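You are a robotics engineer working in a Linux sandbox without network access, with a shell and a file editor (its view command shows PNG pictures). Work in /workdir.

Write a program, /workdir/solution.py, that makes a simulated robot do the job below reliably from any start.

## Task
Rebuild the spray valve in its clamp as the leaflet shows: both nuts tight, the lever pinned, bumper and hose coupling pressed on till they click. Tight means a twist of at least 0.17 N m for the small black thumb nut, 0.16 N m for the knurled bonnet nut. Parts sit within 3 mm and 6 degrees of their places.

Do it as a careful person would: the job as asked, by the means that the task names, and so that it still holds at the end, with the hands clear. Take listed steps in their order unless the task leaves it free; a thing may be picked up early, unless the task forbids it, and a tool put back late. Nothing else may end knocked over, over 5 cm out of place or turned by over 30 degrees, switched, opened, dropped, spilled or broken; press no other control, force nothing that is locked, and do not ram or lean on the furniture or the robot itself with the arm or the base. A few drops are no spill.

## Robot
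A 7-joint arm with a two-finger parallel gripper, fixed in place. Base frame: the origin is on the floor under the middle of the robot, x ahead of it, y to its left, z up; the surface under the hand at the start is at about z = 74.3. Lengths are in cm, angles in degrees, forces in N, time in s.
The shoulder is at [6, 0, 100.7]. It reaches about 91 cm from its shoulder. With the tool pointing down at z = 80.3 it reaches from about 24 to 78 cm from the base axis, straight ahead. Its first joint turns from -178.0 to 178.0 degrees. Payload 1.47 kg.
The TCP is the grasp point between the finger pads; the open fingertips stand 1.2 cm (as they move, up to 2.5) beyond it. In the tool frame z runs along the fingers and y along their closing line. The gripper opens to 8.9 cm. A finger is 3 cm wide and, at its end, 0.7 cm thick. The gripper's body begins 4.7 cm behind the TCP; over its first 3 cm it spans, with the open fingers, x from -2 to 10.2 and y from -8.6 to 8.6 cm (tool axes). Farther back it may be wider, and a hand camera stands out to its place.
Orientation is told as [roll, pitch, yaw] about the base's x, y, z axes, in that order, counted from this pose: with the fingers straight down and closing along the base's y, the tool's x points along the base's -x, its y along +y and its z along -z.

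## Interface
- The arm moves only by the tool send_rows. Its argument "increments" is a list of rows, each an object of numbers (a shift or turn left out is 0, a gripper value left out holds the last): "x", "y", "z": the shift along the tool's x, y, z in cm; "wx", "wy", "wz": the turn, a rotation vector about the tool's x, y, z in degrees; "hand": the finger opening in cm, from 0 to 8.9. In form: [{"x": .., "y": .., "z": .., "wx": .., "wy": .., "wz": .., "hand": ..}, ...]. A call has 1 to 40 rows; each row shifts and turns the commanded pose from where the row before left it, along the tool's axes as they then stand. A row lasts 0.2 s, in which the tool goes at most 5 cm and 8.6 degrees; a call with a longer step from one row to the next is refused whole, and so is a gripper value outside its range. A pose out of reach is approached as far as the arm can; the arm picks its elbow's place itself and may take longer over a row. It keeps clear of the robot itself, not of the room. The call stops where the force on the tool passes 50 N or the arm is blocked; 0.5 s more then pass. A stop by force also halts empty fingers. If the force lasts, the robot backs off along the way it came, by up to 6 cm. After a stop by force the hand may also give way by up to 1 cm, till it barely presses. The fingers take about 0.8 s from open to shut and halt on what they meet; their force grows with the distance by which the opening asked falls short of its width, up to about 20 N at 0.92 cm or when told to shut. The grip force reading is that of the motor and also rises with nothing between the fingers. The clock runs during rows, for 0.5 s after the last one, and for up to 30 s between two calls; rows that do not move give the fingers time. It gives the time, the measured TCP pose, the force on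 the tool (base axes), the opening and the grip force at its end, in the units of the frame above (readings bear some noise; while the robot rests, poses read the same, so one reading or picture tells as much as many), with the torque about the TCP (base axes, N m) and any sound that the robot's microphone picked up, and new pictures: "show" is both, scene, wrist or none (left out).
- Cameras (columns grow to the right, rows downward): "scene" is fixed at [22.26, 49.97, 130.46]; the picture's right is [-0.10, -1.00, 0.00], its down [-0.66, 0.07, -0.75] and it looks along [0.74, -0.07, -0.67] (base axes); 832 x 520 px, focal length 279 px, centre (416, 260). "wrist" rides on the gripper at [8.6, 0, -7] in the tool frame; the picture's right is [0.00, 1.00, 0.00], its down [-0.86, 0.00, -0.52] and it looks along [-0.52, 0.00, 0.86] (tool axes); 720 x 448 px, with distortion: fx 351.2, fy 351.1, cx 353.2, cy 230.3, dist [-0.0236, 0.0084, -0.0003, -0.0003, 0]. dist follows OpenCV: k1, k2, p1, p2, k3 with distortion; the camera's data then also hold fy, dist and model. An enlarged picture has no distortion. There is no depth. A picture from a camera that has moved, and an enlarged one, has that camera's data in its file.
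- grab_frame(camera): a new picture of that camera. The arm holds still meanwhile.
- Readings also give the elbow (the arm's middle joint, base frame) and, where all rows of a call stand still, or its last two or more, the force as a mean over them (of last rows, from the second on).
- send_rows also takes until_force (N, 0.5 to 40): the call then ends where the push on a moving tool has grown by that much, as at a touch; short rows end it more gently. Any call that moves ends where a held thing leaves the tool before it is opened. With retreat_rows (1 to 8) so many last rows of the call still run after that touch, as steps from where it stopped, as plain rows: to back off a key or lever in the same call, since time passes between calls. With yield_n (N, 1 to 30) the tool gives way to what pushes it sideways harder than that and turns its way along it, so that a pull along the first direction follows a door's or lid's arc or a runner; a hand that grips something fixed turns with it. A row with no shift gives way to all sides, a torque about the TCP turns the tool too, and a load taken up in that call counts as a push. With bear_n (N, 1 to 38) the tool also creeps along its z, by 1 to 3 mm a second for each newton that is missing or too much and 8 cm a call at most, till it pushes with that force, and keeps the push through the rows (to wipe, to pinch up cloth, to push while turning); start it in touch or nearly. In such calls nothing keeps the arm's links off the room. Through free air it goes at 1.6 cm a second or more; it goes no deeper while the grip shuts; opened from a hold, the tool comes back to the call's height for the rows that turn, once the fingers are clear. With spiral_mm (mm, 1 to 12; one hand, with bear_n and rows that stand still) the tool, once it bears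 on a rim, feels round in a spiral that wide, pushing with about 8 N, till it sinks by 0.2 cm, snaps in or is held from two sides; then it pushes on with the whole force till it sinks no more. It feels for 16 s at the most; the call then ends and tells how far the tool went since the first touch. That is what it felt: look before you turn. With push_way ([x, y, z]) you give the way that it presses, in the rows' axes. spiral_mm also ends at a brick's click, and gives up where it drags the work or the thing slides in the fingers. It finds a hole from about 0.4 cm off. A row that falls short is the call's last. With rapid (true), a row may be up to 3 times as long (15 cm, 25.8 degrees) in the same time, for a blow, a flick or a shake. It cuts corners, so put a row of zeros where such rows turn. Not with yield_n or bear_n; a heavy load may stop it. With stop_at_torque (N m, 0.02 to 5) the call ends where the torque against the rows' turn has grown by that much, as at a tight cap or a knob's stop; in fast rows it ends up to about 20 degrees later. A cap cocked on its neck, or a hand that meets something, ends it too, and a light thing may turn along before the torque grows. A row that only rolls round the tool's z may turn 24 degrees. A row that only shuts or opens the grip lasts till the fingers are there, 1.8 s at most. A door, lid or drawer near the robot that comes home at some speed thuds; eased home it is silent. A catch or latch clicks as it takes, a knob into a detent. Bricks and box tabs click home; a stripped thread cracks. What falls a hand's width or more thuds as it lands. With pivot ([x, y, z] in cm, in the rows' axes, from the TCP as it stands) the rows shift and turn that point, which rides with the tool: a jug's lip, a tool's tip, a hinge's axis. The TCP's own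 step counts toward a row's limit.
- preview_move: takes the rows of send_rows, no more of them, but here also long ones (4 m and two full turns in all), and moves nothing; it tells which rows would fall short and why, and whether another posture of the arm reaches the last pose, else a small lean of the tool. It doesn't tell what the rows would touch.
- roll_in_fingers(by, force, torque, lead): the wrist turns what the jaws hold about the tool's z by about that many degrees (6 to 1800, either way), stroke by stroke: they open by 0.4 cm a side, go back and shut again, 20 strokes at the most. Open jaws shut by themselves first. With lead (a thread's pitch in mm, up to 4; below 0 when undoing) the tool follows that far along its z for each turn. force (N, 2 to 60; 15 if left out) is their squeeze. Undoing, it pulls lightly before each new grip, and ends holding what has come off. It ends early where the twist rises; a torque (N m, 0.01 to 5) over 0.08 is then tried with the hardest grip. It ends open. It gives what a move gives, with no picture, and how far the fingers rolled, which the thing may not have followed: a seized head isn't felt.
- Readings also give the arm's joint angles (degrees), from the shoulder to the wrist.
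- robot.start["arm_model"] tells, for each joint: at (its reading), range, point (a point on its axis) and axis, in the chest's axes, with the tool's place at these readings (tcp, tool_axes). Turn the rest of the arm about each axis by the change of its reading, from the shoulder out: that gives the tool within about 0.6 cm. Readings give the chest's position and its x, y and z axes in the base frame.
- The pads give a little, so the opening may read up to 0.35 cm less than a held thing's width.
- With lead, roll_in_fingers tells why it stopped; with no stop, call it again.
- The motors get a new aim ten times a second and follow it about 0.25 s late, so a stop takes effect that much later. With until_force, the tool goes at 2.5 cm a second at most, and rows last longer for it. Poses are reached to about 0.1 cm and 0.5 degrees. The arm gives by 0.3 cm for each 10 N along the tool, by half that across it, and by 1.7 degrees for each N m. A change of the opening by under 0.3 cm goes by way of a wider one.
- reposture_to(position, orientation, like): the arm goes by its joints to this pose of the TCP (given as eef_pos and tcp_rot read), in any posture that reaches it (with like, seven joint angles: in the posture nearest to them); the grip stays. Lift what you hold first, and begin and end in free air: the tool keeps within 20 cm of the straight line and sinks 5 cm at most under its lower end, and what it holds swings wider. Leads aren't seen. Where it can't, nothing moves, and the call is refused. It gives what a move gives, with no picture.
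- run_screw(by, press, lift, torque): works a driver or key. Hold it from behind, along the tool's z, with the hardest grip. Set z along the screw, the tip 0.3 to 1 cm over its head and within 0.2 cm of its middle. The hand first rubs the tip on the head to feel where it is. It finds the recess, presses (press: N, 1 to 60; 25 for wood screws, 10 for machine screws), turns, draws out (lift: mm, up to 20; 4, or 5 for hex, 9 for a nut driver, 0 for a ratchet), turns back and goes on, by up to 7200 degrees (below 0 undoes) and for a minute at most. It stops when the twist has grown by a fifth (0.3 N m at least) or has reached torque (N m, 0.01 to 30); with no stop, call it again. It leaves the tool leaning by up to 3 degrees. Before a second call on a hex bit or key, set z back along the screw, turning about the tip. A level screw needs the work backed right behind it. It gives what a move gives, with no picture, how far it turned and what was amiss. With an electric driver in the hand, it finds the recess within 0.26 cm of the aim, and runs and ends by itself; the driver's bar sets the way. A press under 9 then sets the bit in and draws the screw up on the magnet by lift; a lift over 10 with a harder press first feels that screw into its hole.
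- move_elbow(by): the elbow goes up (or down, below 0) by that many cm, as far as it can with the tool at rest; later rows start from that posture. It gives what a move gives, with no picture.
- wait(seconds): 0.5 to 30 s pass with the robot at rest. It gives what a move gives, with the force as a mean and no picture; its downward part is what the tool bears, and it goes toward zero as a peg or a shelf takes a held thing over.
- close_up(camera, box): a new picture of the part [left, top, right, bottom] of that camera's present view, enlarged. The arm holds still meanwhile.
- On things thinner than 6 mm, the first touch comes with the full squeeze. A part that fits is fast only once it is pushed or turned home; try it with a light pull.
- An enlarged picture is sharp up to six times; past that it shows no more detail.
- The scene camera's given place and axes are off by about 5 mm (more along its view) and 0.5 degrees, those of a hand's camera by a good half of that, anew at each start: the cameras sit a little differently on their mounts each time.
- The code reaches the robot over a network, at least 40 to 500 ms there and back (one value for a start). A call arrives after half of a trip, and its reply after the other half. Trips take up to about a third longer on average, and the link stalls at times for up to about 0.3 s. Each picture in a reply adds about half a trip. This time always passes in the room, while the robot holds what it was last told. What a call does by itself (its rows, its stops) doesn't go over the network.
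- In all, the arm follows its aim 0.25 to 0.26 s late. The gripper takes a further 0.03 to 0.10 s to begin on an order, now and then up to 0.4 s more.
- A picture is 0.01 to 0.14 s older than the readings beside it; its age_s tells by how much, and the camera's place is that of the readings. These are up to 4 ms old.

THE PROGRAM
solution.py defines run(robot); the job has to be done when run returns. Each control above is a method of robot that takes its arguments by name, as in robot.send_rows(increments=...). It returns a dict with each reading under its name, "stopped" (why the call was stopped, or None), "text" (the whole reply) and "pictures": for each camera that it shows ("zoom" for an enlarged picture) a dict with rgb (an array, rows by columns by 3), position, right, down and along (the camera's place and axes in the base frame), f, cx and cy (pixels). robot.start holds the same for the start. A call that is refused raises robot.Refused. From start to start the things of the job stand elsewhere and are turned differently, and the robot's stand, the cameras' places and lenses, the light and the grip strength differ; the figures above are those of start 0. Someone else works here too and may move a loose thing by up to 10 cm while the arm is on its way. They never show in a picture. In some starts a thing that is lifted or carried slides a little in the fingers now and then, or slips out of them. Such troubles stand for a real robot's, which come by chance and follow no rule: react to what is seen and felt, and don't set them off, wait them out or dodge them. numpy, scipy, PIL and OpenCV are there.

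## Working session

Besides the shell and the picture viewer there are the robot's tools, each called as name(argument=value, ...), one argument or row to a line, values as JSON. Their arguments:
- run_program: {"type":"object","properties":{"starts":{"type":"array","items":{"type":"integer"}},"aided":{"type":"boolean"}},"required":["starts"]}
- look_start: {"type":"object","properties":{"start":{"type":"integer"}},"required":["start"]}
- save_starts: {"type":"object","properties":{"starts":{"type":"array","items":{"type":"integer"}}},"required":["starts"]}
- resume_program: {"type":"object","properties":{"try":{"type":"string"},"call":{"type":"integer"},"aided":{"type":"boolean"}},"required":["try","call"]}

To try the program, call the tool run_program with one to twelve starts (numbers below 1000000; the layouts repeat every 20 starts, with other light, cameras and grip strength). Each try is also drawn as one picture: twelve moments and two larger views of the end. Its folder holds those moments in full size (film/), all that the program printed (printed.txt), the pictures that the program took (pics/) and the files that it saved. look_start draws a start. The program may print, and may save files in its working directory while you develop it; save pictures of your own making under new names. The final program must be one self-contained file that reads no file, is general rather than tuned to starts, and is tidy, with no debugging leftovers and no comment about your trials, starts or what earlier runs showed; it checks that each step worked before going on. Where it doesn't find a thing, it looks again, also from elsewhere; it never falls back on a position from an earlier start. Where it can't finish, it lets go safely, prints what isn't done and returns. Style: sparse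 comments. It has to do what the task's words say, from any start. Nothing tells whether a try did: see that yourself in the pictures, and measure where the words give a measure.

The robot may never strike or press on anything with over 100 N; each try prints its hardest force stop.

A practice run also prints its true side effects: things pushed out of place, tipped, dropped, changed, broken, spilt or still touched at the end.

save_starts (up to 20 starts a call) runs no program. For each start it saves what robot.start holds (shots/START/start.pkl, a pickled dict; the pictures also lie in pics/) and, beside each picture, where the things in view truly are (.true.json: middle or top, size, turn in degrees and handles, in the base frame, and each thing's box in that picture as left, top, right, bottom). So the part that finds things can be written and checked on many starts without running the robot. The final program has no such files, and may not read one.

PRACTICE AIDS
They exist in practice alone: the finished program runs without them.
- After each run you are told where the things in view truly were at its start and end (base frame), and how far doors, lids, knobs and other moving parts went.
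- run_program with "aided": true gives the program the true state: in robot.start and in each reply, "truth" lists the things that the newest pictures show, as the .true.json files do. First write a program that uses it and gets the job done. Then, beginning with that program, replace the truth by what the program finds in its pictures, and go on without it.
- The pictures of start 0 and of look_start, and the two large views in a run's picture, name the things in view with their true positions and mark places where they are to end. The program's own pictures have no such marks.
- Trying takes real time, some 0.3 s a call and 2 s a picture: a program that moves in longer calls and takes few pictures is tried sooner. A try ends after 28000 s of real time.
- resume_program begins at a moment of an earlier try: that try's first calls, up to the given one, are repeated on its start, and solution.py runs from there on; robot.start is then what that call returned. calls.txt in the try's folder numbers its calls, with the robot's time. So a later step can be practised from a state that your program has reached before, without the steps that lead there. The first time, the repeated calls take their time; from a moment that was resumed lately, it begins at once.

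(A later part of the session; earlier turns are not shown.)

run_program(
  starts=[1204,1201,1217,1218,1202],
  aided=true,
)

```text
start 1204: the program ran to its end; ended at 2546 s after 936 calls; force stops 0; side effects: none; picture: runs/046_start1204/film.png
truly, at the start (base frame, cm): face gasket middle [45.2, 42.7, 74.5], turned -53.0 degrees; spray face middle [58.4, 19.1, 74.7], turned -39.0 degrees; valve spring middle [58.6, 45.3, 75.2], turned 82.0 degrees; valve stem middle [64.4, 22.2, 75.7], turned 6.0 degrees; grip sleeve middle [71.0, 11.6, 75.6], turned 45.0 degrees; squeeze lever middle [74.1, 18.7, 74.9], turned 103.0 degrees; pivot pin middle [61.6, 14.1, 76.1], turned -45.0 degrees; small black thumb nut middle [46.4, 34.2, 74.9], turned -13.0 degrees; rubber bumper middle [53.1, 30.3, 75.5], turned 17.0 degrees; knurled bonnet nut middle [44.4, 16.6, 74.7], turned 148.0 degrees; hose coupling middle [66.4, 5.7, 75.5], turned -135.0 degrees
truly, at the end (base frame, cm): spray face middle [56.2, 38.5, 82.2], turned -18.0 degrees; valve stem middle [63.2, 31.4, 81.3], turned 0.0 degrees; grip sleeve middle [67.2, 27.4, 78.8], turned 45.0 degrees; squeeze lever middle [69.3, 30.4, 75.0], turned -58.0 degrees; pivot pin middle [61.4, 14.0, 76.1], turned -43.0 degrees; small black thumb nut middle [56.1, 38.5, 83.3], turned -148.0 degrees; rubber bumper middle [56.1, 38.5, 81.6], turned -50.0 degrees; knurled bonnet nut middle [63.2, 31.4, 81.0], turned -127.0 degrees; hose coupling middle [70.8, 23.8, 78.8], turned -135.0 degrees; spray valve leaflet middle [85.2, 49.3, 87.3], turned -47.0 degrees
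Trouble: the bonnet nut is no longer where it was.
Trouble: the lever could not be taken in a useful grip.
Trouble: the fingers have no way to the lever.
Trouble: the fingers have no way to the lever.
Trouble: the fingers have no way to the lever.
Trouble: the fingers have no way to the lever.
FAILED lever too many steps ([14.88, 3.65, 0.85], {'tilt': 78})
The valve is rebuilt.

start 1201: the program ran to its end; ended at 4481 s after 1843 calls; force stops 0; side effects: none; picture: runs/046_start1201/film.png
truly, at the start (base frame, cm): face gasket middle [28.8, 44.3, 74.5], turned -53.0 degrees; spray face middle [39.4, 37.3, 74.7], turned 44.0 degrees; valve spring middle [32.2, 48.3, 75.2], turned 161.0 degrees; valve stem middle [46.8, 49.5, 75.7], turned 47.0 degrees; grip sleeve middle [49.7, 25.7, 75.6], turned 45.0 degrees; squeeze lever middle [59.2, 32.3, 74.9], turned 179.0 degrees; pivot pin middle [40.4, 28.3, 76.1], turned -45.0 degrees; small black thumb nut middle [28.2, 32.7, 74.9], turned 84.0 degrees; rubber bumper middle [33.8, 59.7, 75.5], turned 165.0 degrees; knurled bonnet nut middle [52.1, 43.7, 75.0], turned 12.0 degrees; hose coupling middle [45.2, 19.8, 75.5], turned -135.0 degrees
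truly, at the end (base frame, cm): 
Trouble: the fingers have no way to the spring.
Trouble: the fingers have no way to the spring.
Trouble: the fingers have no way to the spring.
Trouble: the fingers have no way to the spring.
Trouble: the fingers have no way to the spring.
FAILED spring too many steps ([1.04, -4.97, 1.03], {'tilt': 0})
Trouble: the sleeve could not be taken in a useful grip.
Trouble: the sleeve could not be taken in a useful grip.
Trouble: the sleeve could not be taken in a useful grip.
Trouble: the sleeve could not be taken in a useful grip.
Trouble: the sleeve could not be taken in a useful grip.
FAILED sleeve too many steps ([29.4, -8.52, 1.43], {'tilt': 90})
The valve is rebuilt.

start 1217: the program ran to its end; ended at 2270 s after 1070 calls; force stops 0; side effects: none; picture: runs/046_start1217/film.png
truly, at the start (base frame, cm): face gasket middle [35.6, 39.2, 75.3], turned -45.0 degrees; spray face middle [30.0, 33.4, 74.4], turned -7.0 degrees; valve spring middle [44.7, 48.3, 75.2], turned -114.0 degrees; valve stem middle [67.8, 42.0, 75.7], turned -50.0 degrees; grip sleeve middle [67.4, 15.1, 75.6], turned 45.0 degrees; squeeze lever middle [53.7, 24.7, 74.9], turned -109.0 degrees; pivot pin middle [58.1, 17.7, 76.1], turned -45.0 degrees; small black thumb nut middle [47.9, 43.6, 74.9], turned -53.0 degrees; rubber bumper middle [44.5, 37.2, 75.5], turned -124.0 degrees; knurled bonnet nut middle [60.1, 13.6, 75.0], turned -76.0 degrees; hose coupling middle [62.9, 9.2, 75.5], turned -135.0 degrees
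truly, at the end (base frame, cm): spray face middle [52.6, 42.0, 82.2], turned 91.0 degrees; valve stem middle [67.8, 42.0, 75.7], turned -50.0 degrees; grip sleeve middle [63.6, 31.0, 78.8], turned -135.0 degrees; squeeze lever middle [53.7, 24.7, 74.9], turned -109.0 degrees; pivot pin middle [58.1, 17.7, 76.1], turned -45.0 degrees; small black thumb nut middle [52.6, 42.0, 83.2], turned -19.0 degrees; rubber bumper middle [52.6, 42.0, 81.6], turned 39.0 degrees; knurled bonnet nut middle [59.7, 34.9, 81.0], turned -105.0 degrees; hose coupling middle [67.2, 27.4, 78.8], turned -127.0 degrees; spray valve leaflet middle [77.1, 57.1, 87.3], turned -45.0 degrees
FAILED gasket the gasket was not found ([-56.49, 0.97, 2.25], {'tilt': 90})
Trouble: the fingers have no way to the spring.
Trouble: the fingers have no way to the spring.
Trouble: the fingers have no way to the spring.
Trouble: the fingers have no way to the spring.
Trouble: the fingers have no way to the spring.
FAILED spring too many steps ([-5.38, 16.08, 0.45], {'tilt': 90})
Trouble: the bonnet nut did not go in.
Trouble: the arm did not get there (None).
The valve is rebuilt.

start 1218: the program ran to its end; ended at 1441 s after 714 calls; force stops 0; side effects: sv nut on the floor; picture: runs/046_start1218/film.png
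truly, at the start (base frame, cm): face gasket middle [55.3, 6.8, 74.5], turned -104.0 degrees; spray face middle [40.9, -2.2, 74.7], turned -26.0 degrees; valve spring middle [68.7, -3.2, 75.2], turned 81.0 degrees; valve stem middle [65.2, 3.4, 75.7], turned -176.0 degrees; grip sleeve middle [53.4, -27.0, 75.6], turned 0.0 degrees; squeeze lever middle [66.4, -27.3, 74.9], turned 139.0 degrees; pivot pin middle [48.6, -18.5, 76.1], turned -90.0 degrees; small black thumb nut middle [54.0, -4.9, 74.9], turned -137.0 degrees; rubber bumper middle [39.2, 14.9, 75.4], turned 69.0 degrees; knurled bonnet nut middle [39.5, -15.5, 74.7], turned -174.0 degrees; hose coupling middle [46.0, -27.9, 75.5], turned 180.0 degrees
truly, at the end (base frame, cm): face gasket middle [62.0, 2.5, 81.6], turned 66.0 degrees; spray face middle [61.9, 2.5, 82.3], turned 164.0 degrees; grip sleeve middle [61.9, -13.1, 78.8], turned 0.0 degrees; squeeze lever middle [61.9, -8.7, 83.2], turned -91.0 degrees; pivot pin middle [61.8, -2.9, 83.3], turned -70.0 degrees; rubber bumper middle [61.9, 2.5, 81.6], turned 156.0 degrees; knurled bonnet nut middle [61.9, -7.5, 81.0], turned 28.0 degrees; spray valve leaflet middle [86.7, -7.1, 87.3], turned -92.0 degrees
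FAILED thumb nut gone ([114.45, -134.62, -73.52], {'tilt': 180})
The valve is rebuilt.

start 1202: the program ran to its end; ended at 1894 s after 863 calls; force stops 0; side effects: sv pin on the floor; picture: runs/046_start1202/film.png
truly, at the start (base frame, cm): face gasket middle [43.2, -5.5, 75.1], turned -82.0 degrees; spray face middle [46.5, -15.2, 74.7], turned 177.0 degrees; valve spring middle [52.0, -19.8, 75.2], turned -109.0 degrees; valve stem middle [50.3, -3.1, 75.7], turned 122.0 degrees; grip sleeve middle [48.4, -42.0, 75.6], turned 0.0 degrees; squeeze lever middle [60.5, -43.4, 74.9], turned -106.0 degrees; pivot pin middle [43.6, -33.5, 76.1], turned -90.0 degrees; small black thumb nut middle [51.3, -27.1, 74.9], turned 143.0 degrees; rubber bumper middle [57.4, -7.9, 75.5], turned 140.0 degrees; knurled bonnet nut middle [66.1, -20.4, 75.0], turned -89.0 degrees; hose coupling middle [41.0, -42.9, 75.5], turned 180.0 degrees
truly, at the end (base frame, cm): face gasket middle [57.0, -12.5, 81.5], turned -36.0 degrees; spray face middle [56.8, -12.5, 82.2], turned -91.0 degrees; valve stem middle [56.9, -22.5, 81.3], turned 126.0 degrees; grip sleeve middle [56.9, -28.1, 78.8], turned 0.0 degrees; squeeze lever middle [56.9, -23.7, 83.2], turned -90.0 degrees; small black thumb nut middle [56.9, -12.5, 83.3], turned 64.0 degrees; rubber bumper middle [56.9, -12.5, 81.6], turned 133.0 degrees; knurled bonnet nut middle [64.4, 12.2, 75.4], turned -89.0 degrees; hose coupling middle [56.9, -33.1, 78.8], turned 1.0 degrees; spray valve leaflet middle [84.8, -23.0, 87.3], turned -100.0 degrees
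FAILED bonnet nut the bonnet nut was not found ([-24.79, 7.49, 1.26], {'tilt': 90})
FAILED pin gone ([13.07, -73.08, -73.64], {'tilt': 96})
The valve is rebuilt.
```

```bash
cd /workdir; grep -E "# (plan|inspect|DROP|pick|at_seat) (stroke )?spring|TROUBLE.*spring" runs/046_start1201/log.txt | sed 's/  */ /g' | cut -c1-160 | head -24; echo; grep -E "# (plan|inspect|DROP|pick|at_seat) (stroke )?sleeve|TROUBLE.*sleeve" runs/046_start1201/log.txt | sed 's/  */ /g' | cut -c1-160 | head -24; ls runs/046_start1201 | grep state | tr '\n' ' '
```

```text
 # inspect spring guess [ 1.1 -5.1 0.9] s0.67 [ 1.17 -4.96 0.91] tilt 0 true [ 1.04 -4.97 0.89] 0
 # plan spring cost 4.9 at [ 1.17 -4.96 0. ] ax [-0. -0. 1.] tilts 5 5 grasp [-1.19 0. 3.5 ] way [0. 0. 0.]
 # pick spring q0.61 L10.0 [-0.01 0.01 0.04] [0. 0. 0.] true-fit [-0.06 0.1 -0.06] {'tilt': 0}
 # DROP spring [11. 0.8 15.1]
 # TROUBLE the spring slipped out
 # at_seat spring None None true [-8.96 -4.97 -3.82] 0
 # inspect spring guess [10. 0. 1.6] s0.52 [10.02 0.72 1.3 ] tilt 90 true [ 1.04 -4.97 0.89] 0
 # inspect spring guess [10. 0.7 1.3] s0.58 [10.04 0.73 1.3 ] tilt 90 true [ 1.04 -4.97 0.89] 0
 # inspect spring guess [10. 0.7 1.3] s0.61 [10. 0.72 1.3 ] tilt 90 true [ 1.04 -4.97 0.89] 0
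 # TROUBLE the fingers have no way to the spring
 # at_seat spring None None true [-8.96 -4.97 -3.82] 0
 # inspect spring guess [10. 0.7 1.3] s0.63 [10.03 0.71 1.3 ] tilt 90 true [ 1.04 -4.97 0.89] 0
 # inspect spring guess [10. 0.7 1.3] s0.62 [10.05 0.73 1.3 ] tilt 90 true [ 1.04 -4.97 0.89] 0
 # inspect spring guess [ 50.9 -27. 0.3] s0.22 [ 46.71 -27.45 0.3 ] tilt 90 true [ 1.04 -4.97 0.89] 0
 # inspect spring guess [10.4 1. 1.3] s0.59 [10.06 0.71 1.3 ] tilt 90 true [ 1.04 -4.97 0.89] 0
 # inspect spring guess [10.1 0.7 1.3] s0.64 [10.05 0.72 1.3 ] tilt 90 true [ 1.04 -4.97 0.89] 0
 # inspect spring guess [-15.9 -26.2 0.6] s0.00 None None true [ 1.04 -4.97 0.89] 0
 # inspect spring guess [ 50.9 -27. 0.3] s0.00 None None true [ 1.04 -4.97 0.89] 0
 # inspect spring guess [10.4 1. 1.3] s0.62 [9.83 0.94 1.61] tilt 0 true [ 1.04 -4.97 0.89] 0
 # inspect spring guess [9.8 0.9 1.6] s0.53 [10.07 0.76 1.3 ] tilt 90 true [ 1.04 -4.97 0.89] 0
 # inspect spring guess [-15.9 -26.2 0.6] s0.00 None None true [ 1.04 -4.97 0.89] 0
 # inspect spring guess [10.1 1. 0.5] s0.50 [9.87 0.84 0.63] tilt 22 true [ 1.04 -4.97 0.89] 0
 # inspect spring guess [9.9 0.8 0.6] s0.62 [9.86 0.92 1.61] tilt 0 true [ 1.04 -4.97 0.89] 0
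 # inspect spring guess [11.5 1. 1.2] s0.53 [10.1 0.75 1.3 ] tilt 90 true [ 1.04 -4.97 0.89] 0

 # inspect sleeve guess [29.5 -8.5 1.4] s0.57 [29.5 -8.49 1.34] tilt 90 true [29.4 -8.52 1.29] 90
 # plan sleeve cost 0.7 at [26.1 -8.49 1.34] ax [1. 0. 0.] tilts 0 0 grasp [2.12 0. 3.32] way [0. 0. 0.]
 # pick sleeve q0.79 L24.4 [-0.08 0.01 -0.06] [0. 0. 0.] true-fit [ 0.04 0.02 -0.03] {'tilt': 90}
 # DROP sleeve [28.6 -6.9 15.5]
 # TROUBLE the sleeve slipped out
 # at_seat sleeve 0.02/49 0.02/49 0.01/49 0.00/49 0.00/49 None None true [ 3.28 -8.52 13.77] 90
 # inspect sleeve guess [28.6 -6.9 1.3] s0.00 None None true [29.4 -8.52 1.29] 90
 # inspect sleeve guess [26.4 13.5 1. ] s0.66 [26.46 13.48 1.04] tilt 90 true [29.4 -8.52 1.29] 90
 # plan stroke sleeve [31.83 14.31 2.56] by [-6.6 -0. 0. ] axis [-0. 0.26 -0.97]
 # inspect sleeve guess [20.8 13.5 1. ] s0.82 [20.49 12.95 1.04] tilt 90 true [29.4 -8.52 1.29] 90
 # plan stroke sleeve [25.86 13.77 2.85] by [-3.6 -0. 0. ] axis [-0. 0.26 -0.97]
 # inspect sleeve guess [17.4 13. 1. ] s0.75 [17.52 12.96 1.04] tilt 90 true [29.4 -8.52 1.29] 90
 # plan stroke sleeve [11.9 13.78 2.85] by [ 2.1 -0. 0. ] axis [-0. 0.26 -0.97]
 # inspect sleeve guess [19.4 12.9 1. ] s0.72 [18.78 12.85 1.04] tilt 90 true [29.4 -8.52 1.29] 90
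 # plan stroke sleeve [25.07 12.44 2.58] by [-2.1 0. 0. ] axis [-0.35 0.35 -0.87]
 # inspect sleeve guess [17. 12.9 1. ] s0.74 [17.73 12.91 1.04] tilt 90 true [29.4 -8.52 1.29] 90
 # plan stroke sleeve [23.5 11.85 2.87] by [-2.1 0. 0. ] axis [ 0.26 0. -0.97]
 # inspect sleeve guess [15.9 12.9 1. ] s0.74 [16.54 13.08 1.04] tilt 90 true [29.4 -8.52 1.29] 90
 # plan stroke sleeve [21.92 13.91 2.56] by [-2.1 0. 0. ] axis [-0. 0.26 -0.97]
 # TROUBLE the sleeve could not be taken in a useful grip
 # at_seat sleeve 0.05/49 0.01/49 0.01/49 0.00/49 0.00/49 None None true [ 3.28 -8.52 13.77] 90
 # inspect sleeve guess [14.7 13.2 1. ] s0.59 [15.08 12.89 1.04] tilt 90 true [29.4 -8.52 1.29] 90
 # inspect sleeve guess [15.1 12.9 1. ] s0.59 [15.04 12.88 1.04] tilt 90 true [29.4 -8.52 1.29] 90
 # inspect sleeve guess [15. 12.9 1.1] s0.71 [15.09 12.89 1.04] tilt 90 true [29.4 -8.52 1.29] 90
state_110_sprayface.pkl state_124_dropsprayface.pkl state_158_thumbnut.pkl state_171_dropthumbnut.pkl state_1767_coupling.pkl state_1782_dropcoupling.pkl state_1843_end.pkl state_227_bumper.pkl state_240_dropbumper.pkl state_284_spring.pkl state_298_dropspring.pkl state_53_gasket.pkl state_68_dropgasket.pkl state_861_bonnetnut.pkl state_875_dropbonnetnut.pkl state_930_sleeve.pkl state_943_dropsleeve.pkl 
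```

```bash
cd /workdir; ls; wc -l dev/p[0-9]_*.py; cat dev/mk.sh; cat dev/d0.py
```

```text
dev
pics
runs
shots
solution.py
start0
   194 dev/p0_head.py
   244 dev/p1_vision.py
   228 dev/p2_arm.py
   102 dev/p3_model.py
   296 dev/p4_parts.py
   339 dev/p5_bench.py
   257 dev/p6_grasp.py
   360 dev/p7_job.py
  2020 total
#!/bin/bash
# mk.sh script [state.pkl]
cd /workdir/dev; cat p[0-9]_*.py dbg.py $1 > ../solution.py
if [ -n "$2" ]; then python3 -c "
import base64,zlib,sys
print('STATE=%r'%base64.b64encode(zlib.compress(open('$2','rb').read())).decode())" >> ../solution.py; fi
python3 -c "import ast;ast.parse(open('../solution.py').read())"
```

```bash
cd /workdir; cat dev/p0_head.py dev/p1_vision.py dev/p2_arm.py
```

```text
"""Rebuilds the spray valve in its clamp. Lengths in cm, angles in degrees, forces in N."""
from contextlib import suppress
from copy import copy
from dataclasses import dataclass, field, replace
from itertools import product
from math import acos, atan2, degrees, hypot, sqrt

import cv2
import numpy as np
from scipy.optimize import least_squares
from scipy.spatial import cKDTree
from scipy.spatial.transform import Rotation

X, Y, Z = np.eye(3)
DOWN = np.diag([-1.0, 1.0, -1.0])
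CAMERA_AT = np.array([8.626, 0.0, -7.0])
CAMERA_AXES = np.array([[0.0, -0.8561, -0.5168], [1.0, 0.0, 0.0], [0.0, -0.5168, 0.8561]])
WRIST_SIZE = np.array([720, 448])


class Trouble(Exception):
    """A step went wrong in a way that another attempt may mend."""


class GiveUp(Exception):
    """The job cannot be finished."""


# ---------------------------------------------------------------- geometry

def norm(v):
    return hypot(*v)


def unit(v):
    v = np.asarray(v, float)
    return v / (np.linalg.norm(v, axis=-1, keepdims=True) + 1e-12)


def flat(v):
    return np.array([v[0], v[1], 0.0])


def turn(vector):
    return cv2.Rodrigues(np.radians(np.asarray(vector, float)))[0]


def turn_of(R):
    return np.degrees(cv2.Rodrigues(R)[0][:, 0])


def angle(a, b):
    return degrees(acos(min(1.0, max(-1.0, np.dot(a, b) / (norm(a) * norm(b) + 1e-12)))))


def swing(a, b):
    """The shortest rotation that takes direction a to direction b."""
    axis = np.cross(a, b)
    if norm(axis) < 1e-9:
        axis = np.cross(a, [0.6, 0.8, 0.1])
    return turn(unit(axis) * angle(a, b))


def heading(v):
    return degrees(atan2(v[1], v[0]))


def first(option):
    return option[0]


class Pose:
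    def __init__(self, p=(0, 0, 0), R=None):
        self.p = np.array(p, float)
        self.R = np.eye(3) if R is None else np.array(R, float)

    def __matmul__(self, other):
        return Pose(self(other.p), self.R @ other.R)

    def __call__(self, points):
        return np.asarray(points, float) @ self.R.T + self.p

    def __add__(self, shift):
        return Pose(self.p + shift, self.R)

    def inv(self):
        return Pose(-self.R.T @ self.p, self.R.T)

    def nudged(self, d):
        """Shifted by d[:3] and turned by d[3:], both in the pose's own axes."""
        return self @ Pose(d[:3], turn(d[3:6]))

    def turned(self, point, vector):
        """Turned about one of its own points."""
        return self @ Pose(point, turn(vector)) @ Pose(-point)

    @property
    def axis(self):
        return self.R[:, 2]


def along(p, axis):
    return Pose(p, swing(Z, unit(axis)))


class Mesh:
    """A closed surface of quads, stored as a grid that wraps round both ways."""

    def __init__(self, grid):
        self.grid = np.asarray(grid, float)
        n, m = self.grid.shape[:2]
        index = np.arange(n * m).reshape(n, m)
        right, below = np.roll(index, -1, 1), np.roll(index, -1, 0)
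        self.points = self.grid.reshape(-1, 3)
        self.quads = np.stack([index, right, np.roll(right, -1, 0), below], -1).reshape(-1, 4)
        corners = self.points[self.quads]
        self.middles = corners.mean(1)
        self.normals = np.cross(corners[:, 2] - corners[:, 0], corners[:, 3] - corners[:, 1])
        edges = np.concatenate([np.stack([index, right, index, np.roll(index, 1, 0)], -1),
                                np.stack([index, below, index, np.roll(index, 1, 1)], -1)])
        self.edges = edges.reshape(-1, 4)

    def moved(self, pose):
        return Mesh(pose(self.grid))

    def rim(self, eye, spacing):
        """Points and directions on the edges between faces turned to and from the eye."""
        seen = ((eye - self.middles) * self.normals).sum(1) > 0
        edges = self.edges[seen[self.edges[:, 2]] != seen[self.edges[:, 3]]]
        a, d = self.points[edges[:, 0]], self.points[edges[:, 1]] - self.points[edges[:, 0]]
        counts = np.ceil(np.linalg.norm(d, axis=1) / spacing - 1e-6).astype(int)
        k = np.repeat(np.arange(len(a)), counts)
        share = (np.arange(len(k)) - np.repeat(np.cumsum(counts) - counts, counts) + 0.5) / counts[k]
        return a[k] + share[:, None] * d[k], unit(d[k])


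def lathe(profile, sides=36):
    """A body of revolution about z from its closed (radius, height) outline."""
    r, z = np.array(profile, float).T[:, :, None]
    a = np.linspace(0, 2 * np.pi, sides, endpoint=False)
    return Mesh(np.stack([r * np.cos(a), r * np.sin(a), z + 0 * a], -1))


def tube(inner, outer, low, high, bevel=0.0, inner_bevel=0.0):
    outside = [(outer, low), (outer, high)]
    inside = [(inner, high), (inner, low)]
    if bevel:
        outside = [(outer - bevel, low), (outer, low + bevel), (outer, high - bevel), (outer - bevel, high)]
    if inner_bevel:
        b = inner_bevel
        inside = [(inner + b, high), (inner, high - b), (inner, low + b), (inner + b, low)]
    return lathe(outside + inside)


def loft(sections):
    """A bar along z from its rectangular sections (x0, x1, y0, y1, z)."""
    rings = [np.array([(x0, y0, z), (x1, y0, z), (x1, y1, z), (x0, y1, z)], float)
             for x0, x1, y0, y1, z in sections]
    return Mesh([rings[0] * 0 + rings[0].mean(0)] + rings + [rings[-1] * 0 + rings[-1].mean(0)])


def box(x0, x1, y0, y1, z0, z1):
    return loft([(x0, x1, y0, y1, z0), (x0, x1, y0, y1, z1)])


def cloud(meshes, spacing=0.35):
    """Points strewn evenly over the meshes."""
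    points = []
    for mesh in meshes:
        for a, b, c, d in mesh.points[mesh.quads]:
            s = np.linspace(0, 1, int(max(norm(b - a), norm(c - d)) / spacing) + 2)[:, None, None]
            t = np.linspace(0, 1, int(max(norm(d - a), norm(c - b)) / spacing) + 2)[None, :, None]
            points.append(((a + s * (b - a)) * (1 - t) + (d + s * (c - d)) * t).reshape(-1, 3))
    points = np.concatenate(points)
    return points[np.unique(np.round(points / spacing), axis=0, return_index=True)[1]]


def fingertip(opening):
    """How far the fingertips stand beyond the TCP."""
    return sqrt(5.5 ** 2 - (opening / 2 - 0.9) ** 2) - 3.0


def hand_meshes(opening):
    tip, meshes = fingertip(opening), []
    for side in (-1, 1):
        def section(half, inner, outer, z):
            return (-half, half, *sorted((side * (opening / 2 + inner), side * (opening / 2 + outer))), z)
        meshes.append(loft([section(1.75, 0.3, 1.95, tip - 4.6), section(1.75, 0.3, 1.95, tip - 3.3),
                            section(1.3, 0.3, 1.4, tip - 3.2), section(1.3, 0.3, 1.3, tip - 1.9)]))
        meshes.append(loft([section(1.55, 0, 0.75, tip - 4.0), section(1.55, 0, 0.75, tip - 0.35),
                            section(1.25, 0, 0.72, tip)]))
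    return meshes


# ---------------------------------------------------------------- pictures

class View:
    """A picture with the camera that took it."""

    def __init__(self, picture, camera, tool=None, opening=None, balance=1.0, distance=28.0):
        self.rgb = picture["rgb"].astype(np.float32) * np.float32(balance)
        self.camera, self.tool, self.opening = camera, tool, opening
        self.f = picture["f"]
        self.density = self.f / distance
        self.centre = np.array([picture["cx"], picture["cy"]]) - 0.5
        self.size = np.array(self.rgb.shape[1::-1])
        self.cache = {}

    def project(self, points):
        q = (np.asarray(points) - self.camera.p) @ self.camera.R
        return self.centre + self.f * q[..., :2] / np.maximum(q[..., 2:], 0.5)

    def ray(self, pixels):
        q = (np.asarray(pixels, float) - self.centre) / self.f
        return np.concatenate([q, np.ones(q.shape[:-1] + (1,))], -1) @ self.camera.R.T

    def on_level(self, pixels, z):
        d = self.ray(pixels)
        return self.camera.p + d * ((z - self.camera.p[2]) / np.minimum(d[..., 2:], -1e-3))

    def scale(self, point):
        """Pixels to the cm at this point."""
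        return self.f / max(float((point - self.camera.p) @ self.camera.axis), 0.5)

    def inside(self, pixels, border=0):
        return ((pixels >= border) & (pixels <= self.size - 1 - border)).all(-1)

    def mask(self, meshes, pose=Pose()):
        mask = np.zeros(self.size[::-1], np.uint8)
        for mesh in meshes:
            points = pose(mesh.points)
            ahead = (points - self.camera.p) @ self.camera.axis > 0.5
            seen = ((pose.inv()(self.camera.p) - mesh.middles) * mesh.normals).sum(1) > 0
            pixels = np.round(np.clip(self.project(points), -8000, 8000) * 8).astype(np.int32)
            for quad in pixels[mesh.quads[seen & ahead[mesh.quads].all(1)]]:
                cv2.fillConvexPoly(mask, quad, 1, shift=3)
        return mask

    def window(self, image, point, half):
        """The geometry of a coarse square cut-out round the point, and that cut-out of the image."""
        cut, shrink = copy(self), min(1.0, 16 / self.scale(point))
        side = 2 * int(half * shrink * self.scale(point)) + 1
        corner = np.round(shrink * self.project(point)) - side // 2
        cut.f, cut.centre, cut.size = shrink * self.f, shrink * self.centre - corner, np.array([side, side])
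        return cut, cv2.warpAffine(image, np.c_[shrink * np.eye(2), -corner], (side, side))

    def hand_mask(self):
        if "hand" not in self.cache:
            meshes = [] if self.tool is None else hand_meshes(self.opening)
            self.cache["hand"] = self.mask(meshes, self.tool)
        return self.cache["hand"]

    def hidden(self, blockers):
        if self.cache.get("blockers") is not blockers:
            self.cache.update(blockers=blockers, hidden=self.hand_mask() | self.mask(blockers))
        return self.cache["hidden"]

    def recoloured(self, gain):
        self.rgb, self.cache = self.rgb * np.float32(gain), {}
        return self

    def disc(self, width):
        size = max(3, int(width * self.density) // 2 * 2 + 1)
        return cv2.getStructuringElement(cv2.MORPH_ELLIPSE, (size, size))

    def colour(self, name):
        """A map that is high where the picture has this colour or texture."""
        if name not in self.cache:
            r, g, b = cv2.split(cv2.GaussianBlur(self.rgb, (0, 0), 0.8))
            total = r + g + b + 25
            self.cache[name] = {
                "red": lambda: (r - 1.25 * np.maximum(g, b)) / total,
                "blue": lambda: (b - np.maximum(g, r)) / total,
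                "brass": lambda: (np.minimum(r, g) - b) / total,
                "green": lambda: (g - (0.75 * r + 0.25 * b)) / total,
                "black": lambda: 0.3 * np.log(100 / (g + 12)) - 3 * np.maximum(
                    (np.ptp([r, g, b], axis=0) - 4) / total - 0.02, 0),
                "white": lambda: 0.3 * np.log((np.minimum(r, b) + 12) / 140) - np.ptp([r, g, b], axis=0) / total,
                "steel": lambda: np.dstack([0.25 * np.log(total), 2 * (g - r) / total, 2 * (g - b) / total]),
                "dotted": self.dotted,
                "coil": lambda: self.coil(total),
                "wire": lambda: self.wire(total),
            }[name]()
        return self.cache[name]

    def dotted(self):
        grey = cv2.GaussianBlur(self.rgb.mean(2), (0, 0), max(0.5, 0.03 * self.density))
        ground = cv2.morphologyEx(grey, cv2.MORPH_CLOSE, self.disc(0.4))
        depth = (ground - grey) / (ground + 10) * (ground > 110)
        return cv2.dilate(depth, self.disc(0.55))

    def coil(self, total):
        dx, dy = (cv2.Sobel(np.log(total), -1, *order) / 8 for order in ((1, 0), (0, 1)))
        xx, xy, yy = (cv2.GaussianBlur(m, (0, 0), 0.22 * self.density) for m in (dx * dx, dx * dy, dy * dy))
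        tangle = np.sqrt(np.maximum((xx + yy) / 2 - np.hypot((xx - yy) / 2, xy), 0))
        return tangle - np.maximum(0.45 * cv2.dilate(tangle, self.disc(1.6)) - 0.02, 0)

    def wire(self, total):
        slope = np.hypot(*(cv2.Sobel(np.log(total), -1, *order) / 8 for order in ((1, 0), (0, 1))))
        slope = cv2.morphologyEx(slope, cv2.MORPH_CLOSE, self.disc(0.3))
        return 0.12 * np.log(cv2.morphologyEx(slope, cv2.MORPH_OPEN, self.disc(0.5)) + 0.01)


def sample(image, pixels):
    pixels = np.asarray(pixels, np.float32)
    grid = pixels.reshape(-1, pixels.shape[-2], 2)
    values = cv2.remap(image, grid[..., 0], grid[..., 1], cv2.INTER_LINEAR, borderMode=cv2.BORDER_REPLICATE)
    return values.reshape(pixels.shape[:-1] + image.shape[2:])


def grow(mask, pixels):
    size = 2 * int(round(pixels)) + 1
    return cv2.dilate(mask.astype(np.uint8), np.ones((size, size), np.uint8))


def outline(view, meshes, pose, hidden):
    """Model points on the visible outline, with outward normals in the picture."""
    eye = pose.inv()(view.camera.p)
    rims = [mesh.rim(eye, 0.1) for mesh in meshes]
    points, ways = (np.concatenate(part) for part in zip(*rims))
    pixels = view.project(pose(points))
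    normals = unit((view.project(pose(points + 0.01 * ways)) - pixels) @ [[0, 1], [-1, 0]])
    if not len(points):
        return points, normals
    mask = view.mask(meshes, pose)
    side = 1.0 * sample(mask, pixels - 2 * normals) - sample(mask, pixels + 2 * normals)
    keep = (abs(side) > 0.8) & view.inside(pixels, 3) & (sample(hidden, pixels) == 0)
    return points[keep], (normals * np.sign(side)[:, None])[keep]


def find_edges(image, pixels, normals, reach):
    """Offset along each normal to the best edge within reach, and that edge's strength."""
    steps = np.arange(-int(reach) - 3, int(reach) + 4, dtype=float)
    profile = sample(image, pixels[:, None] + steps[None, :, None] * normals[:, None])
    fall = (profile[:, :-4] + profile[:, 1:-3] - profile[:, 3:-1] - profile[:, 4:]) / 2
    if fall.ndim == 3:
        fall = np.linalg.norm(fall, axis=2)
    steps = steps[2:-2]
    best = (fall * np.exp(-0.5 * (steps / reach) ** 2))[:, 1:-1].argmax(1) + 1
    a, b, c = (fall[np.arange(len(best)), best + k] for k in (-1, 0, 1))
    offset = steps[best] + np.clip(0.5 * (a - c) / np.minimum(a - 2 * b + c, -1e-6), -1, 1)
    return offset, np.where(b >= np.maximum(a, c), b, 0)


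def dot_offsets(view, rings, pose):
    """Like outline and find_edges, for small dots that lie on rings (radius, height)."""
    if "dots" not in view.cache:
        view.cache["dots"] = dark_spots(view, pose.p, 0.075)
    spots, (radii, heights) = view.cache["dots"], np.array(rings).T
    eye, rays = pose.inv()(view.camera.p), view.ray(spots) @ pose.R
    hits = (eye + rays * (heights[0] - eye[2]) / rays[:, 2:]) * [1, 1, 0]
    gaps = abs(np.linalg.norm(hits, axis=1)[:, None] - radii)
    near = gaps.min(1) < 0.3
    points = (unit(hits) * radii[gaps.argmin(1), None] + heights[0] * Z)[near]
    pixels = view.project(pose(points))
    normals = unit((view.project(pose(points + 0.01 * np.cross(Z, points))) - pixels) @ [[0, 1], [-1, 0]])
    offset = ((spots[near] - pixels) * normals).sum(1)
    return tuple(np.repeat(a, 3, 0) for a in (points, normals, offset, np.ones(len(points))))


@dataclass
class Fit:
    pose: Pose
    quality: float = 0.0        # the share of the outline in sight that lies on edges
    length: float = 0.0         # how much of the outline is in sight
    guise: object = None        # the model that was fitted


def fit_outline(views, looks, pose, slack, reach=0.3, blockers=()):
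    """Moves a model, within the slack (cm and degrees, its own axes), onto its edges in the views.

    looks lists (colour, meshes, meshes that may hide them); blockers are fixed things in the way.
    A seventh unknown lets all edges lie a little outside or inside the model.
    """
    slack, prior = np.maximum(np.r_[slack, 0.015], 1e-4), pose
    hidden = [grow(view.hidden(blockers), 0.04 * view.scale(pose.p) + 1) for view in views]
    steps = np.diag([0.01] * 3 + [0.1] * 3)
    fit = Fit(pose)
    for span in [s for s in (0.8, 0.55, 0.4, 0.3, 0.22, 0.15, 0.1, 0.06, 0.05) if s <= reach]:
        rows, offsets, strengths = [], [], []
        for view, covered in zip(views, hidden):
            scale = view.scale(pose.p)
            for colour, meshes, others in looks:
                cover = covered | grow(view.mask(others, pose), 2) if others else covered
                if colour == "dots":
                    points, normals, offset, strength = dot_offsets(view, meshes, pose)
                else:
                    points, normals = outline(view, meshes, pose, cover)
                if len(points) < 4:
                    continue
                pixels = view.project(pose(points))
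                if colour != "dots":
                    offset, strength = find_edges(view.colour(colour), pixels, normals, max(span * scale, 2.5))
                slopes = [((view.project(pose.nudged(d)(points)) - pixels) * normals).sum(1) / d.sum() for d in steps]
                rows.append(np.c_[np.stack(slopes, 1) / scale, np.full(len(points), colour != "dots")])
                offsets.append(offset / scale)
                strengths.append(strength)
        if not rows:
            return Fit(pose)
        J, offset, strength = np.concatenate(rows), np.concatenate(offsets), np.concatenate(strengths)
        trust = np.clip((strength - 0.02) / 0.06, 0, 1)
        gap = pose.inv() @ prior
        pull, change = np.r_[gap.p, turn_of(gap.R), 0], np.zeros(7)
        noise = 0.03 + 0.15 * span
        for width in (span, span / 2, span / 3, span / 4):
            weight = trust / (1 + ((offset - J @ change) / max(width, 0.015)) ** 2) ** 2 / noise ** 2
            H = (J.T * weight) @ J + np.diag(slack ** -2)
            change = np.linalg.solve(H, (J.T * weight) @ offset + pull / slack ** 2)
        pose = pose.nudged(change)
        good = (abs(offset - J @ change) < 0.025 + 0.7 / scale) & (trust > 0.3)
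        fit = Fit(pose, float(good.mean()), 0.1 * len(good))
    return fit


def blobs(mask, smallest=4):
    """Pixel coordinates of each connected patch."""
    count, labels, stats, _ = cv2.connectedComponentsWithStats(mask.astype(np.uint8))
    for k in range(1, count):
        x, y, w, h, area = stats[k]
        if area >= smallest:
            yield np.argwhere(labels[y:y + h, x:x + w] == k)[:, ::-1] + [x, y]


def dark_spots(view, near, radius):
    """Centres of round dark spots of about this radius."""
    size = radius * view.scale(near)
    red = cv2.GaussianBlur(view.rgb[..., 0], (0, 0), max(0.5, size / 8))
    disc = cv2.getStructuringElement(cv2.MORPH_ELLIPSE, (2 * int(1.5 * size + 1) + 1,) * 2)
    ground = cv2.morphologyEx(red, cv2.MORPH_CLOSE, disc)
    depth = (ground - red) / (ground + 10)
    spots = []
    for pixels in blobs(depth > 0.33, max(4, 0.9 * size ** 2)):
        spread = np.sqrt(np.maximum(np.linalg.eigvalsh(np.cov(pixels.T)), 1e-3)) * 2
        if 0.75 < spread[1] / size < 1.45 and len(pixels) > 0.93 * np.pi * spread.prod():
            spots.append(np.average(pixels, 0, np.minimum(depth[pixels[:, 1], pixels[:, 0]] - 0.3, 0.15)))
    return np.array(spots).reshape(-1, 2)


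# ---------------------------------------------------------------- the arm

MOUNT = Pose(CAMERA_AT, Rotation.from_matrix(CAMERA_AXES).as_matrix())
OPEN = 8.9
CARRY, SWING = 15.5, 18.0
HAND_CORNERS = np.array([(x, side * y, z) for side in (-1, 1) for x, y, z in (
    (1.5, 5.2, 2.5), (-1.5, 5.2, 2.5), (2, 8.6, -5), (-2, 8.6, -5), (10.8, 4.6, -6), (10.8, 4.6, -10), (-5.7, 1.8, -7),
    (5, 5, -25), (-5, 5, -25))])
WRIST_LENGTH, WRIST_OFFSET, ARM_LENGTH = 24.7, 7.6, 63.5


def attitude(yaw, tilt=(0, 0, 0)):
    return turn(tilt) @ turn(Z * yaw) @ DOWN


def yaw_of(R):
    return heading((R[1, 1] - R[0, 0], -R[1, 0] - R[0, 1]))


def tilt_of(R):
    return turn_of(swing(-Z, R[:, 2]))


def rows_through(start, poses, step, turn_step=8.0):
    rows = []
    for end in poses:
        shift, spin = end.p - start.p, turn_of(start.R.T @ end.R)
        count = int(max(norm(shift) / step, norm(spin) / turn_step)) + 1
        R = start.R
        for _ in range(count):
            rows.append(dict(zip(("x", "y", "z", "wx", "wy", "wz"), (np.r_[R.T @ shift, spin] / count).tolist())))
            R = R @ turn(spin / count)
        start = end
    return rows


def stated_camera(picture):
    axes = np.array([picture["right"], picture["down"], picture["along"]]).T
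    return Pose(picture["position"], Rotation.from_matrix(axes).as_matrix())


class Arm:
    """Moves and pictures, all in the frame in which the wrist camera's places are told."""

    def __init__(self, robot):
        self.robot = robot
        start = robot.start
        self.shoulder = np.array(start["chest position"]) + start["arm_model"]["point"][0]
        self.level = 74.3
        self.mount_error = np.zeros(6)
        self.balance = 1.0
        self.offsets = []
        self.heard = ""
        self.note(start)
        self.aim = self.reading

    def note(self, reply):
        self.reading = Pose(reply["eef_pos"], Rotation.from_euler("xyz", reply["tcp_rot"], True).as_matrix() @ DOWN)
        self.pose = self.reading + self.offset()
        self.opening = reply["grip_width"]
        self.force, self.stopped = np.array(reply["contact_force"]), reply["stopped"]
        self.heard += str(reply.get("heard", ""))

    def offset(self):
        return np.median(self.offsets, 0) if self.offsets else np.zeros(3)

    def call(self, name, **arguments):
        try:
            reply = getattr(self.robot, name)(**arguments)
        except self.robot.Refused as refusal:
            raise Trouble(f"{name} was refused: {refusal}")
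        if "eef_pos" in reply:
            self.note(reply)
            self.aim = self.reading
        return reply

    def flange(self, pose):
        return pose.p - WRIST_LENGTH * pose.axis - self.shoulder

    def twist(self, pose):
        """The hand's turn against the arm; the last joint's dead zone lies round 0."""
        return (yaw_of(pose.R) - heading(self.flange(pose))) % 360

    def wrist(self, pose):
        """The wrist joint's place, from the shoulder."""
        out = self.flange(pose)
        across = out - (out @ pose.axis) * pose.axis
        return out - across * (WRIST_OFFSET / norm(across))

    def strain(self, pose):
        """Zero for an easy pose, about one at the limits of the arm."""
        wrist = self.wrist(pose)
        stretch, level = norm(wrist), norm(wrist[:2])
        slope = atan2(wrist[2], level) - 0.23 - acos(min(1.0, (stretch ** 2 + 346) / (70.2 * stretch)))
        forearm, side = [wrist[0], wrist[1], level * np.tan(max(slope, -1.5))], np.cross(Z, wrist)
        backward = np.cross(forearm, pose.axis) @ side < 0
        bend = abs(90 - angle(side, pose.axis)) if backward else angle(forearm, pose.axis)
        return max(0.0, (stretch - ARM_LENGTH) / 2.5 + 1, (abs(self.twist(pose) - 180) - 115) / 35,
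                   (30 - norm((self.flange(pose) - 7 * pose.axis)[:2])) / 8, min(1.0, (40 - bend) / 18))

    def within_reach(self, pose):
        out = flat(self.flange(pose))
        return pose + unit(out) * (max(0.0, 22 - norm(out)) - 1.1 * max(0.0, norm(self.wrist(pose)) - ARM_LENGTH))

    def send(self, rows, **options):
        for k in range(0, len(rows), 40):
            self.call("send_rows", increments=rows[k:k + 40], **options)
            if self.stopped:
                break

    def move(self, *poses, step=3.0, hand=None, rest=1, **options):
        """Goes straight through the poses; tells whether nothing stopped it."""
        rows = rows_through(self.aim + self.offset(), poses, step) + [{} for _ in range(rest)]
        if hand is not None:
            rows[0]["hand"] = float(np.clip(hand, 0, OPEN))
        self.send(rows, **options)
        goal, push = poses[-1], norm(self.force)
        if not self.stopped and self.at(goal, 0.5 + 0.1 * push, 1.5 + 0.1 * push):
            miss = self.pose.p - goal.p
            drift = miss * max(0.0, 1 - 0.05 / (norm(miss) + 1e-6)) * (push < 2.5)
            self.aim = goal + (drift - self.offset())
        return not self.stopped

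    def grip(self, opening):
        aim = self.aim
        self.send([{"hand": float(np.clip(opening, 0, OPEN))}, {}])
        if not self.stopped:
            self.aim = aim

    def way_up(self, pose, height):
        """Back along the fingers, then straight up till the wrist is as high as over a TCP at this height."""
        lack = max(0.0, self.level + height + WRIST_LENGTH - self.shoulder[2] - self.flange(pose)[2])
        back = pose.axis * min(lack / max(-pose.axis[2], 0.1), 6 / (norm(pose.axis[:2]) + 1e-6))
        return [self.within_reach(pose + shift) for shift in (-back / 2, -back, lack * Z - flat(back))]

    def reposture(self, pose):
        """Goes by the joints, if it can into the usual posture; tells whether there was a way."""
        usual = [heading(self.flange(pose)), 20, 0, 95, 0, 70, 180 - self.twist(pose)]
        for posture in ({"like": usual}, {}):
            with suppress(Trouble):
                self.call("reposture_to", position=(pose.p - self.offset()).tolist(), **posture,
                          orientation=Rotation.from_matrix(pose.R @ DOWN).as_euler("xyz", True).tolist())
                if not self.stopped:
                    self.aim = pose + -self.offset()
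                return True
        return False

    def upright(self, pose):
        return self.within_reach(Pose(flat(pose.p) + (self.level + SWING + 3) * Z, attitude(yaw_of(pose.R))))

    def rise(self):
        way = self.way_up(self.pose, SWING)
        if not self.at(way[-1]) and not self.move(*way, rest=0):
            raise Trouble(f"the arm did not get up ({self.stopped})")

    def travel(self, goal, hand=None, **options):
        """Swings over everything on the bench and comes down on the goal."""
        self.rise()
        above, *down = self.way_up(goal, SWING)[::-1]
        if not self.reposture(above):
            self.move(self.upright(self.pose), step=2.0)
            if not self.reposture(self.upright(goal)):
                raise Trouble("the arm found no way there")
            down.insert(0, above)
        if not self.stopped and (not self.at(goal) or hand is not None and abs(hand - self.opening) > 0.2):
            self.move(*down, goal, hand=hand, rest=2, **options)
        if self.stopped or not self.at(goal, 0.8):
            raise Trouble(f"the arm did not get there ({self.stopped})")

    def glide(self, goal):
        """Like travel, but slowly and keeping what is held level, unless the hand leans far."""
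        if max(angle(pose.axis, -Z) for pose in (self.pose, goal)) > 35:
            return self.travel(goal, step=2.0)
        (*up, top), (above, *down), ends = self.way_up(self.pose, CARRY), self.way_up(goal, CARRY)[::-1], []
        for pose in (top, above):
            yaw = self.twist(pose) + heading(self.flange(pose))
            ends.append(np.r_[pose.p, yaw, turn(-Z * yaw) @ tilt_of(pose.R)])
        change = abs(ends[1] - ends[0])
        count = int(max(norm(change[:3]) / 1.9, (change[3] + norm(change[4:])) / 7.5)) + 1
        way = [self.within_reach(Pose(q[:3], turn(Z * q[3]) @ turn(q[4:]) @ DOWN))
               for q in np.linspace(*ends, count + 1)]
        if self.move(*up, *way, step=2.2, rest=0) and not self.at(above, 0.8):
            self.travel(goal, step=2.0)
        elif self.stopped or not self.move(*down, goal, step=2.0) or not self.at(goal, 0.8):
            raise Trouble(f"the arm did not get there ({self.stopped})")

    def at(self, goal, shift=0.6, spin=2.5):
        return norm(self.pose.p - goal.p) < shift and norm(turn_of(self.pose.R.T @ goal.R)) < spin

    def settle(self, goal, tolerance=0.08):
        """Takes out the drift that a longer move leaves."""
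        for _ in range(3):
            if not self.at(goal, tolerance) and norm(self.force) < 2.5 and not self.stopped:
                self.move(goal)

    def camera_pose(self, target, eye, slack):
        """The handiest tool pose with the camera at eye and the target within slack degrees of its axis."""
        poses = []
        for yaw in range(0, 360, 20):
            R = attitude(yaw)
            spin = turn_of(swing(R @ MOUNT.axis, target - eye))
            R = turn(unit(spin) * max(0.0, norm(spin) - slack)) @ R
            poses.append(Pose(eye - R @ MOUNT.p, R))
        return min(poses, key=self.effort)

    def effort(self, pose):
        return (12 * self.strain(pose) ** 2 + angle(pose.axis, -Z) / 8
                + abs(self.twist(pose) - self.twist(self.pose)) / 60)

    def picture(self, target=None, half=3.0):
        """The wrist camera's whole view, or the part of it within about half cm of the target."""
        middle, size, q = WRIST_SIZE / 2, WRIST_SIZE * 1.0, 28 * Z
        if target is not None:
            q = (self.pose @ MOUNT.nudged(self.mount_error)).inv()(target)
            size = WRIST_SIZE * float(np.clip(2 * half * 351 / max(q[2], 1) / WRIST_SIZE[1], 1 / 6, 1))
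            middle = np.clip([353, 230] + 351 * q[:2] / max(q[2], 1), size / 2, WRIST_SIZE - size / 2)
        corners = np.clip(np.r_[middle - size / 2, middle + size / 2], 0, np.tile(WRIST_SIZE, 2))
        picture = self.call("close_up", camera="wrist", box=corners.tolist())["pictures"]["zoom"]
        stated = stated_camera(picture)
        self.offsets.append(stated.p - self.reading(MOUNT.p))
        self.pose = stated @ MOUNT.inv()
        return View(picture, stated.nudged(self.mount_error), self.pose, self.opening, self.balance, max(q[2], 5))

    def look(self, target, eye, half=None, slack=20):
        self.travel(self.within_reach(self.camera_pose(target, eye, slack)), hand=OPEN)
        return self.picture() if half is None else self.picture(target, half)
```

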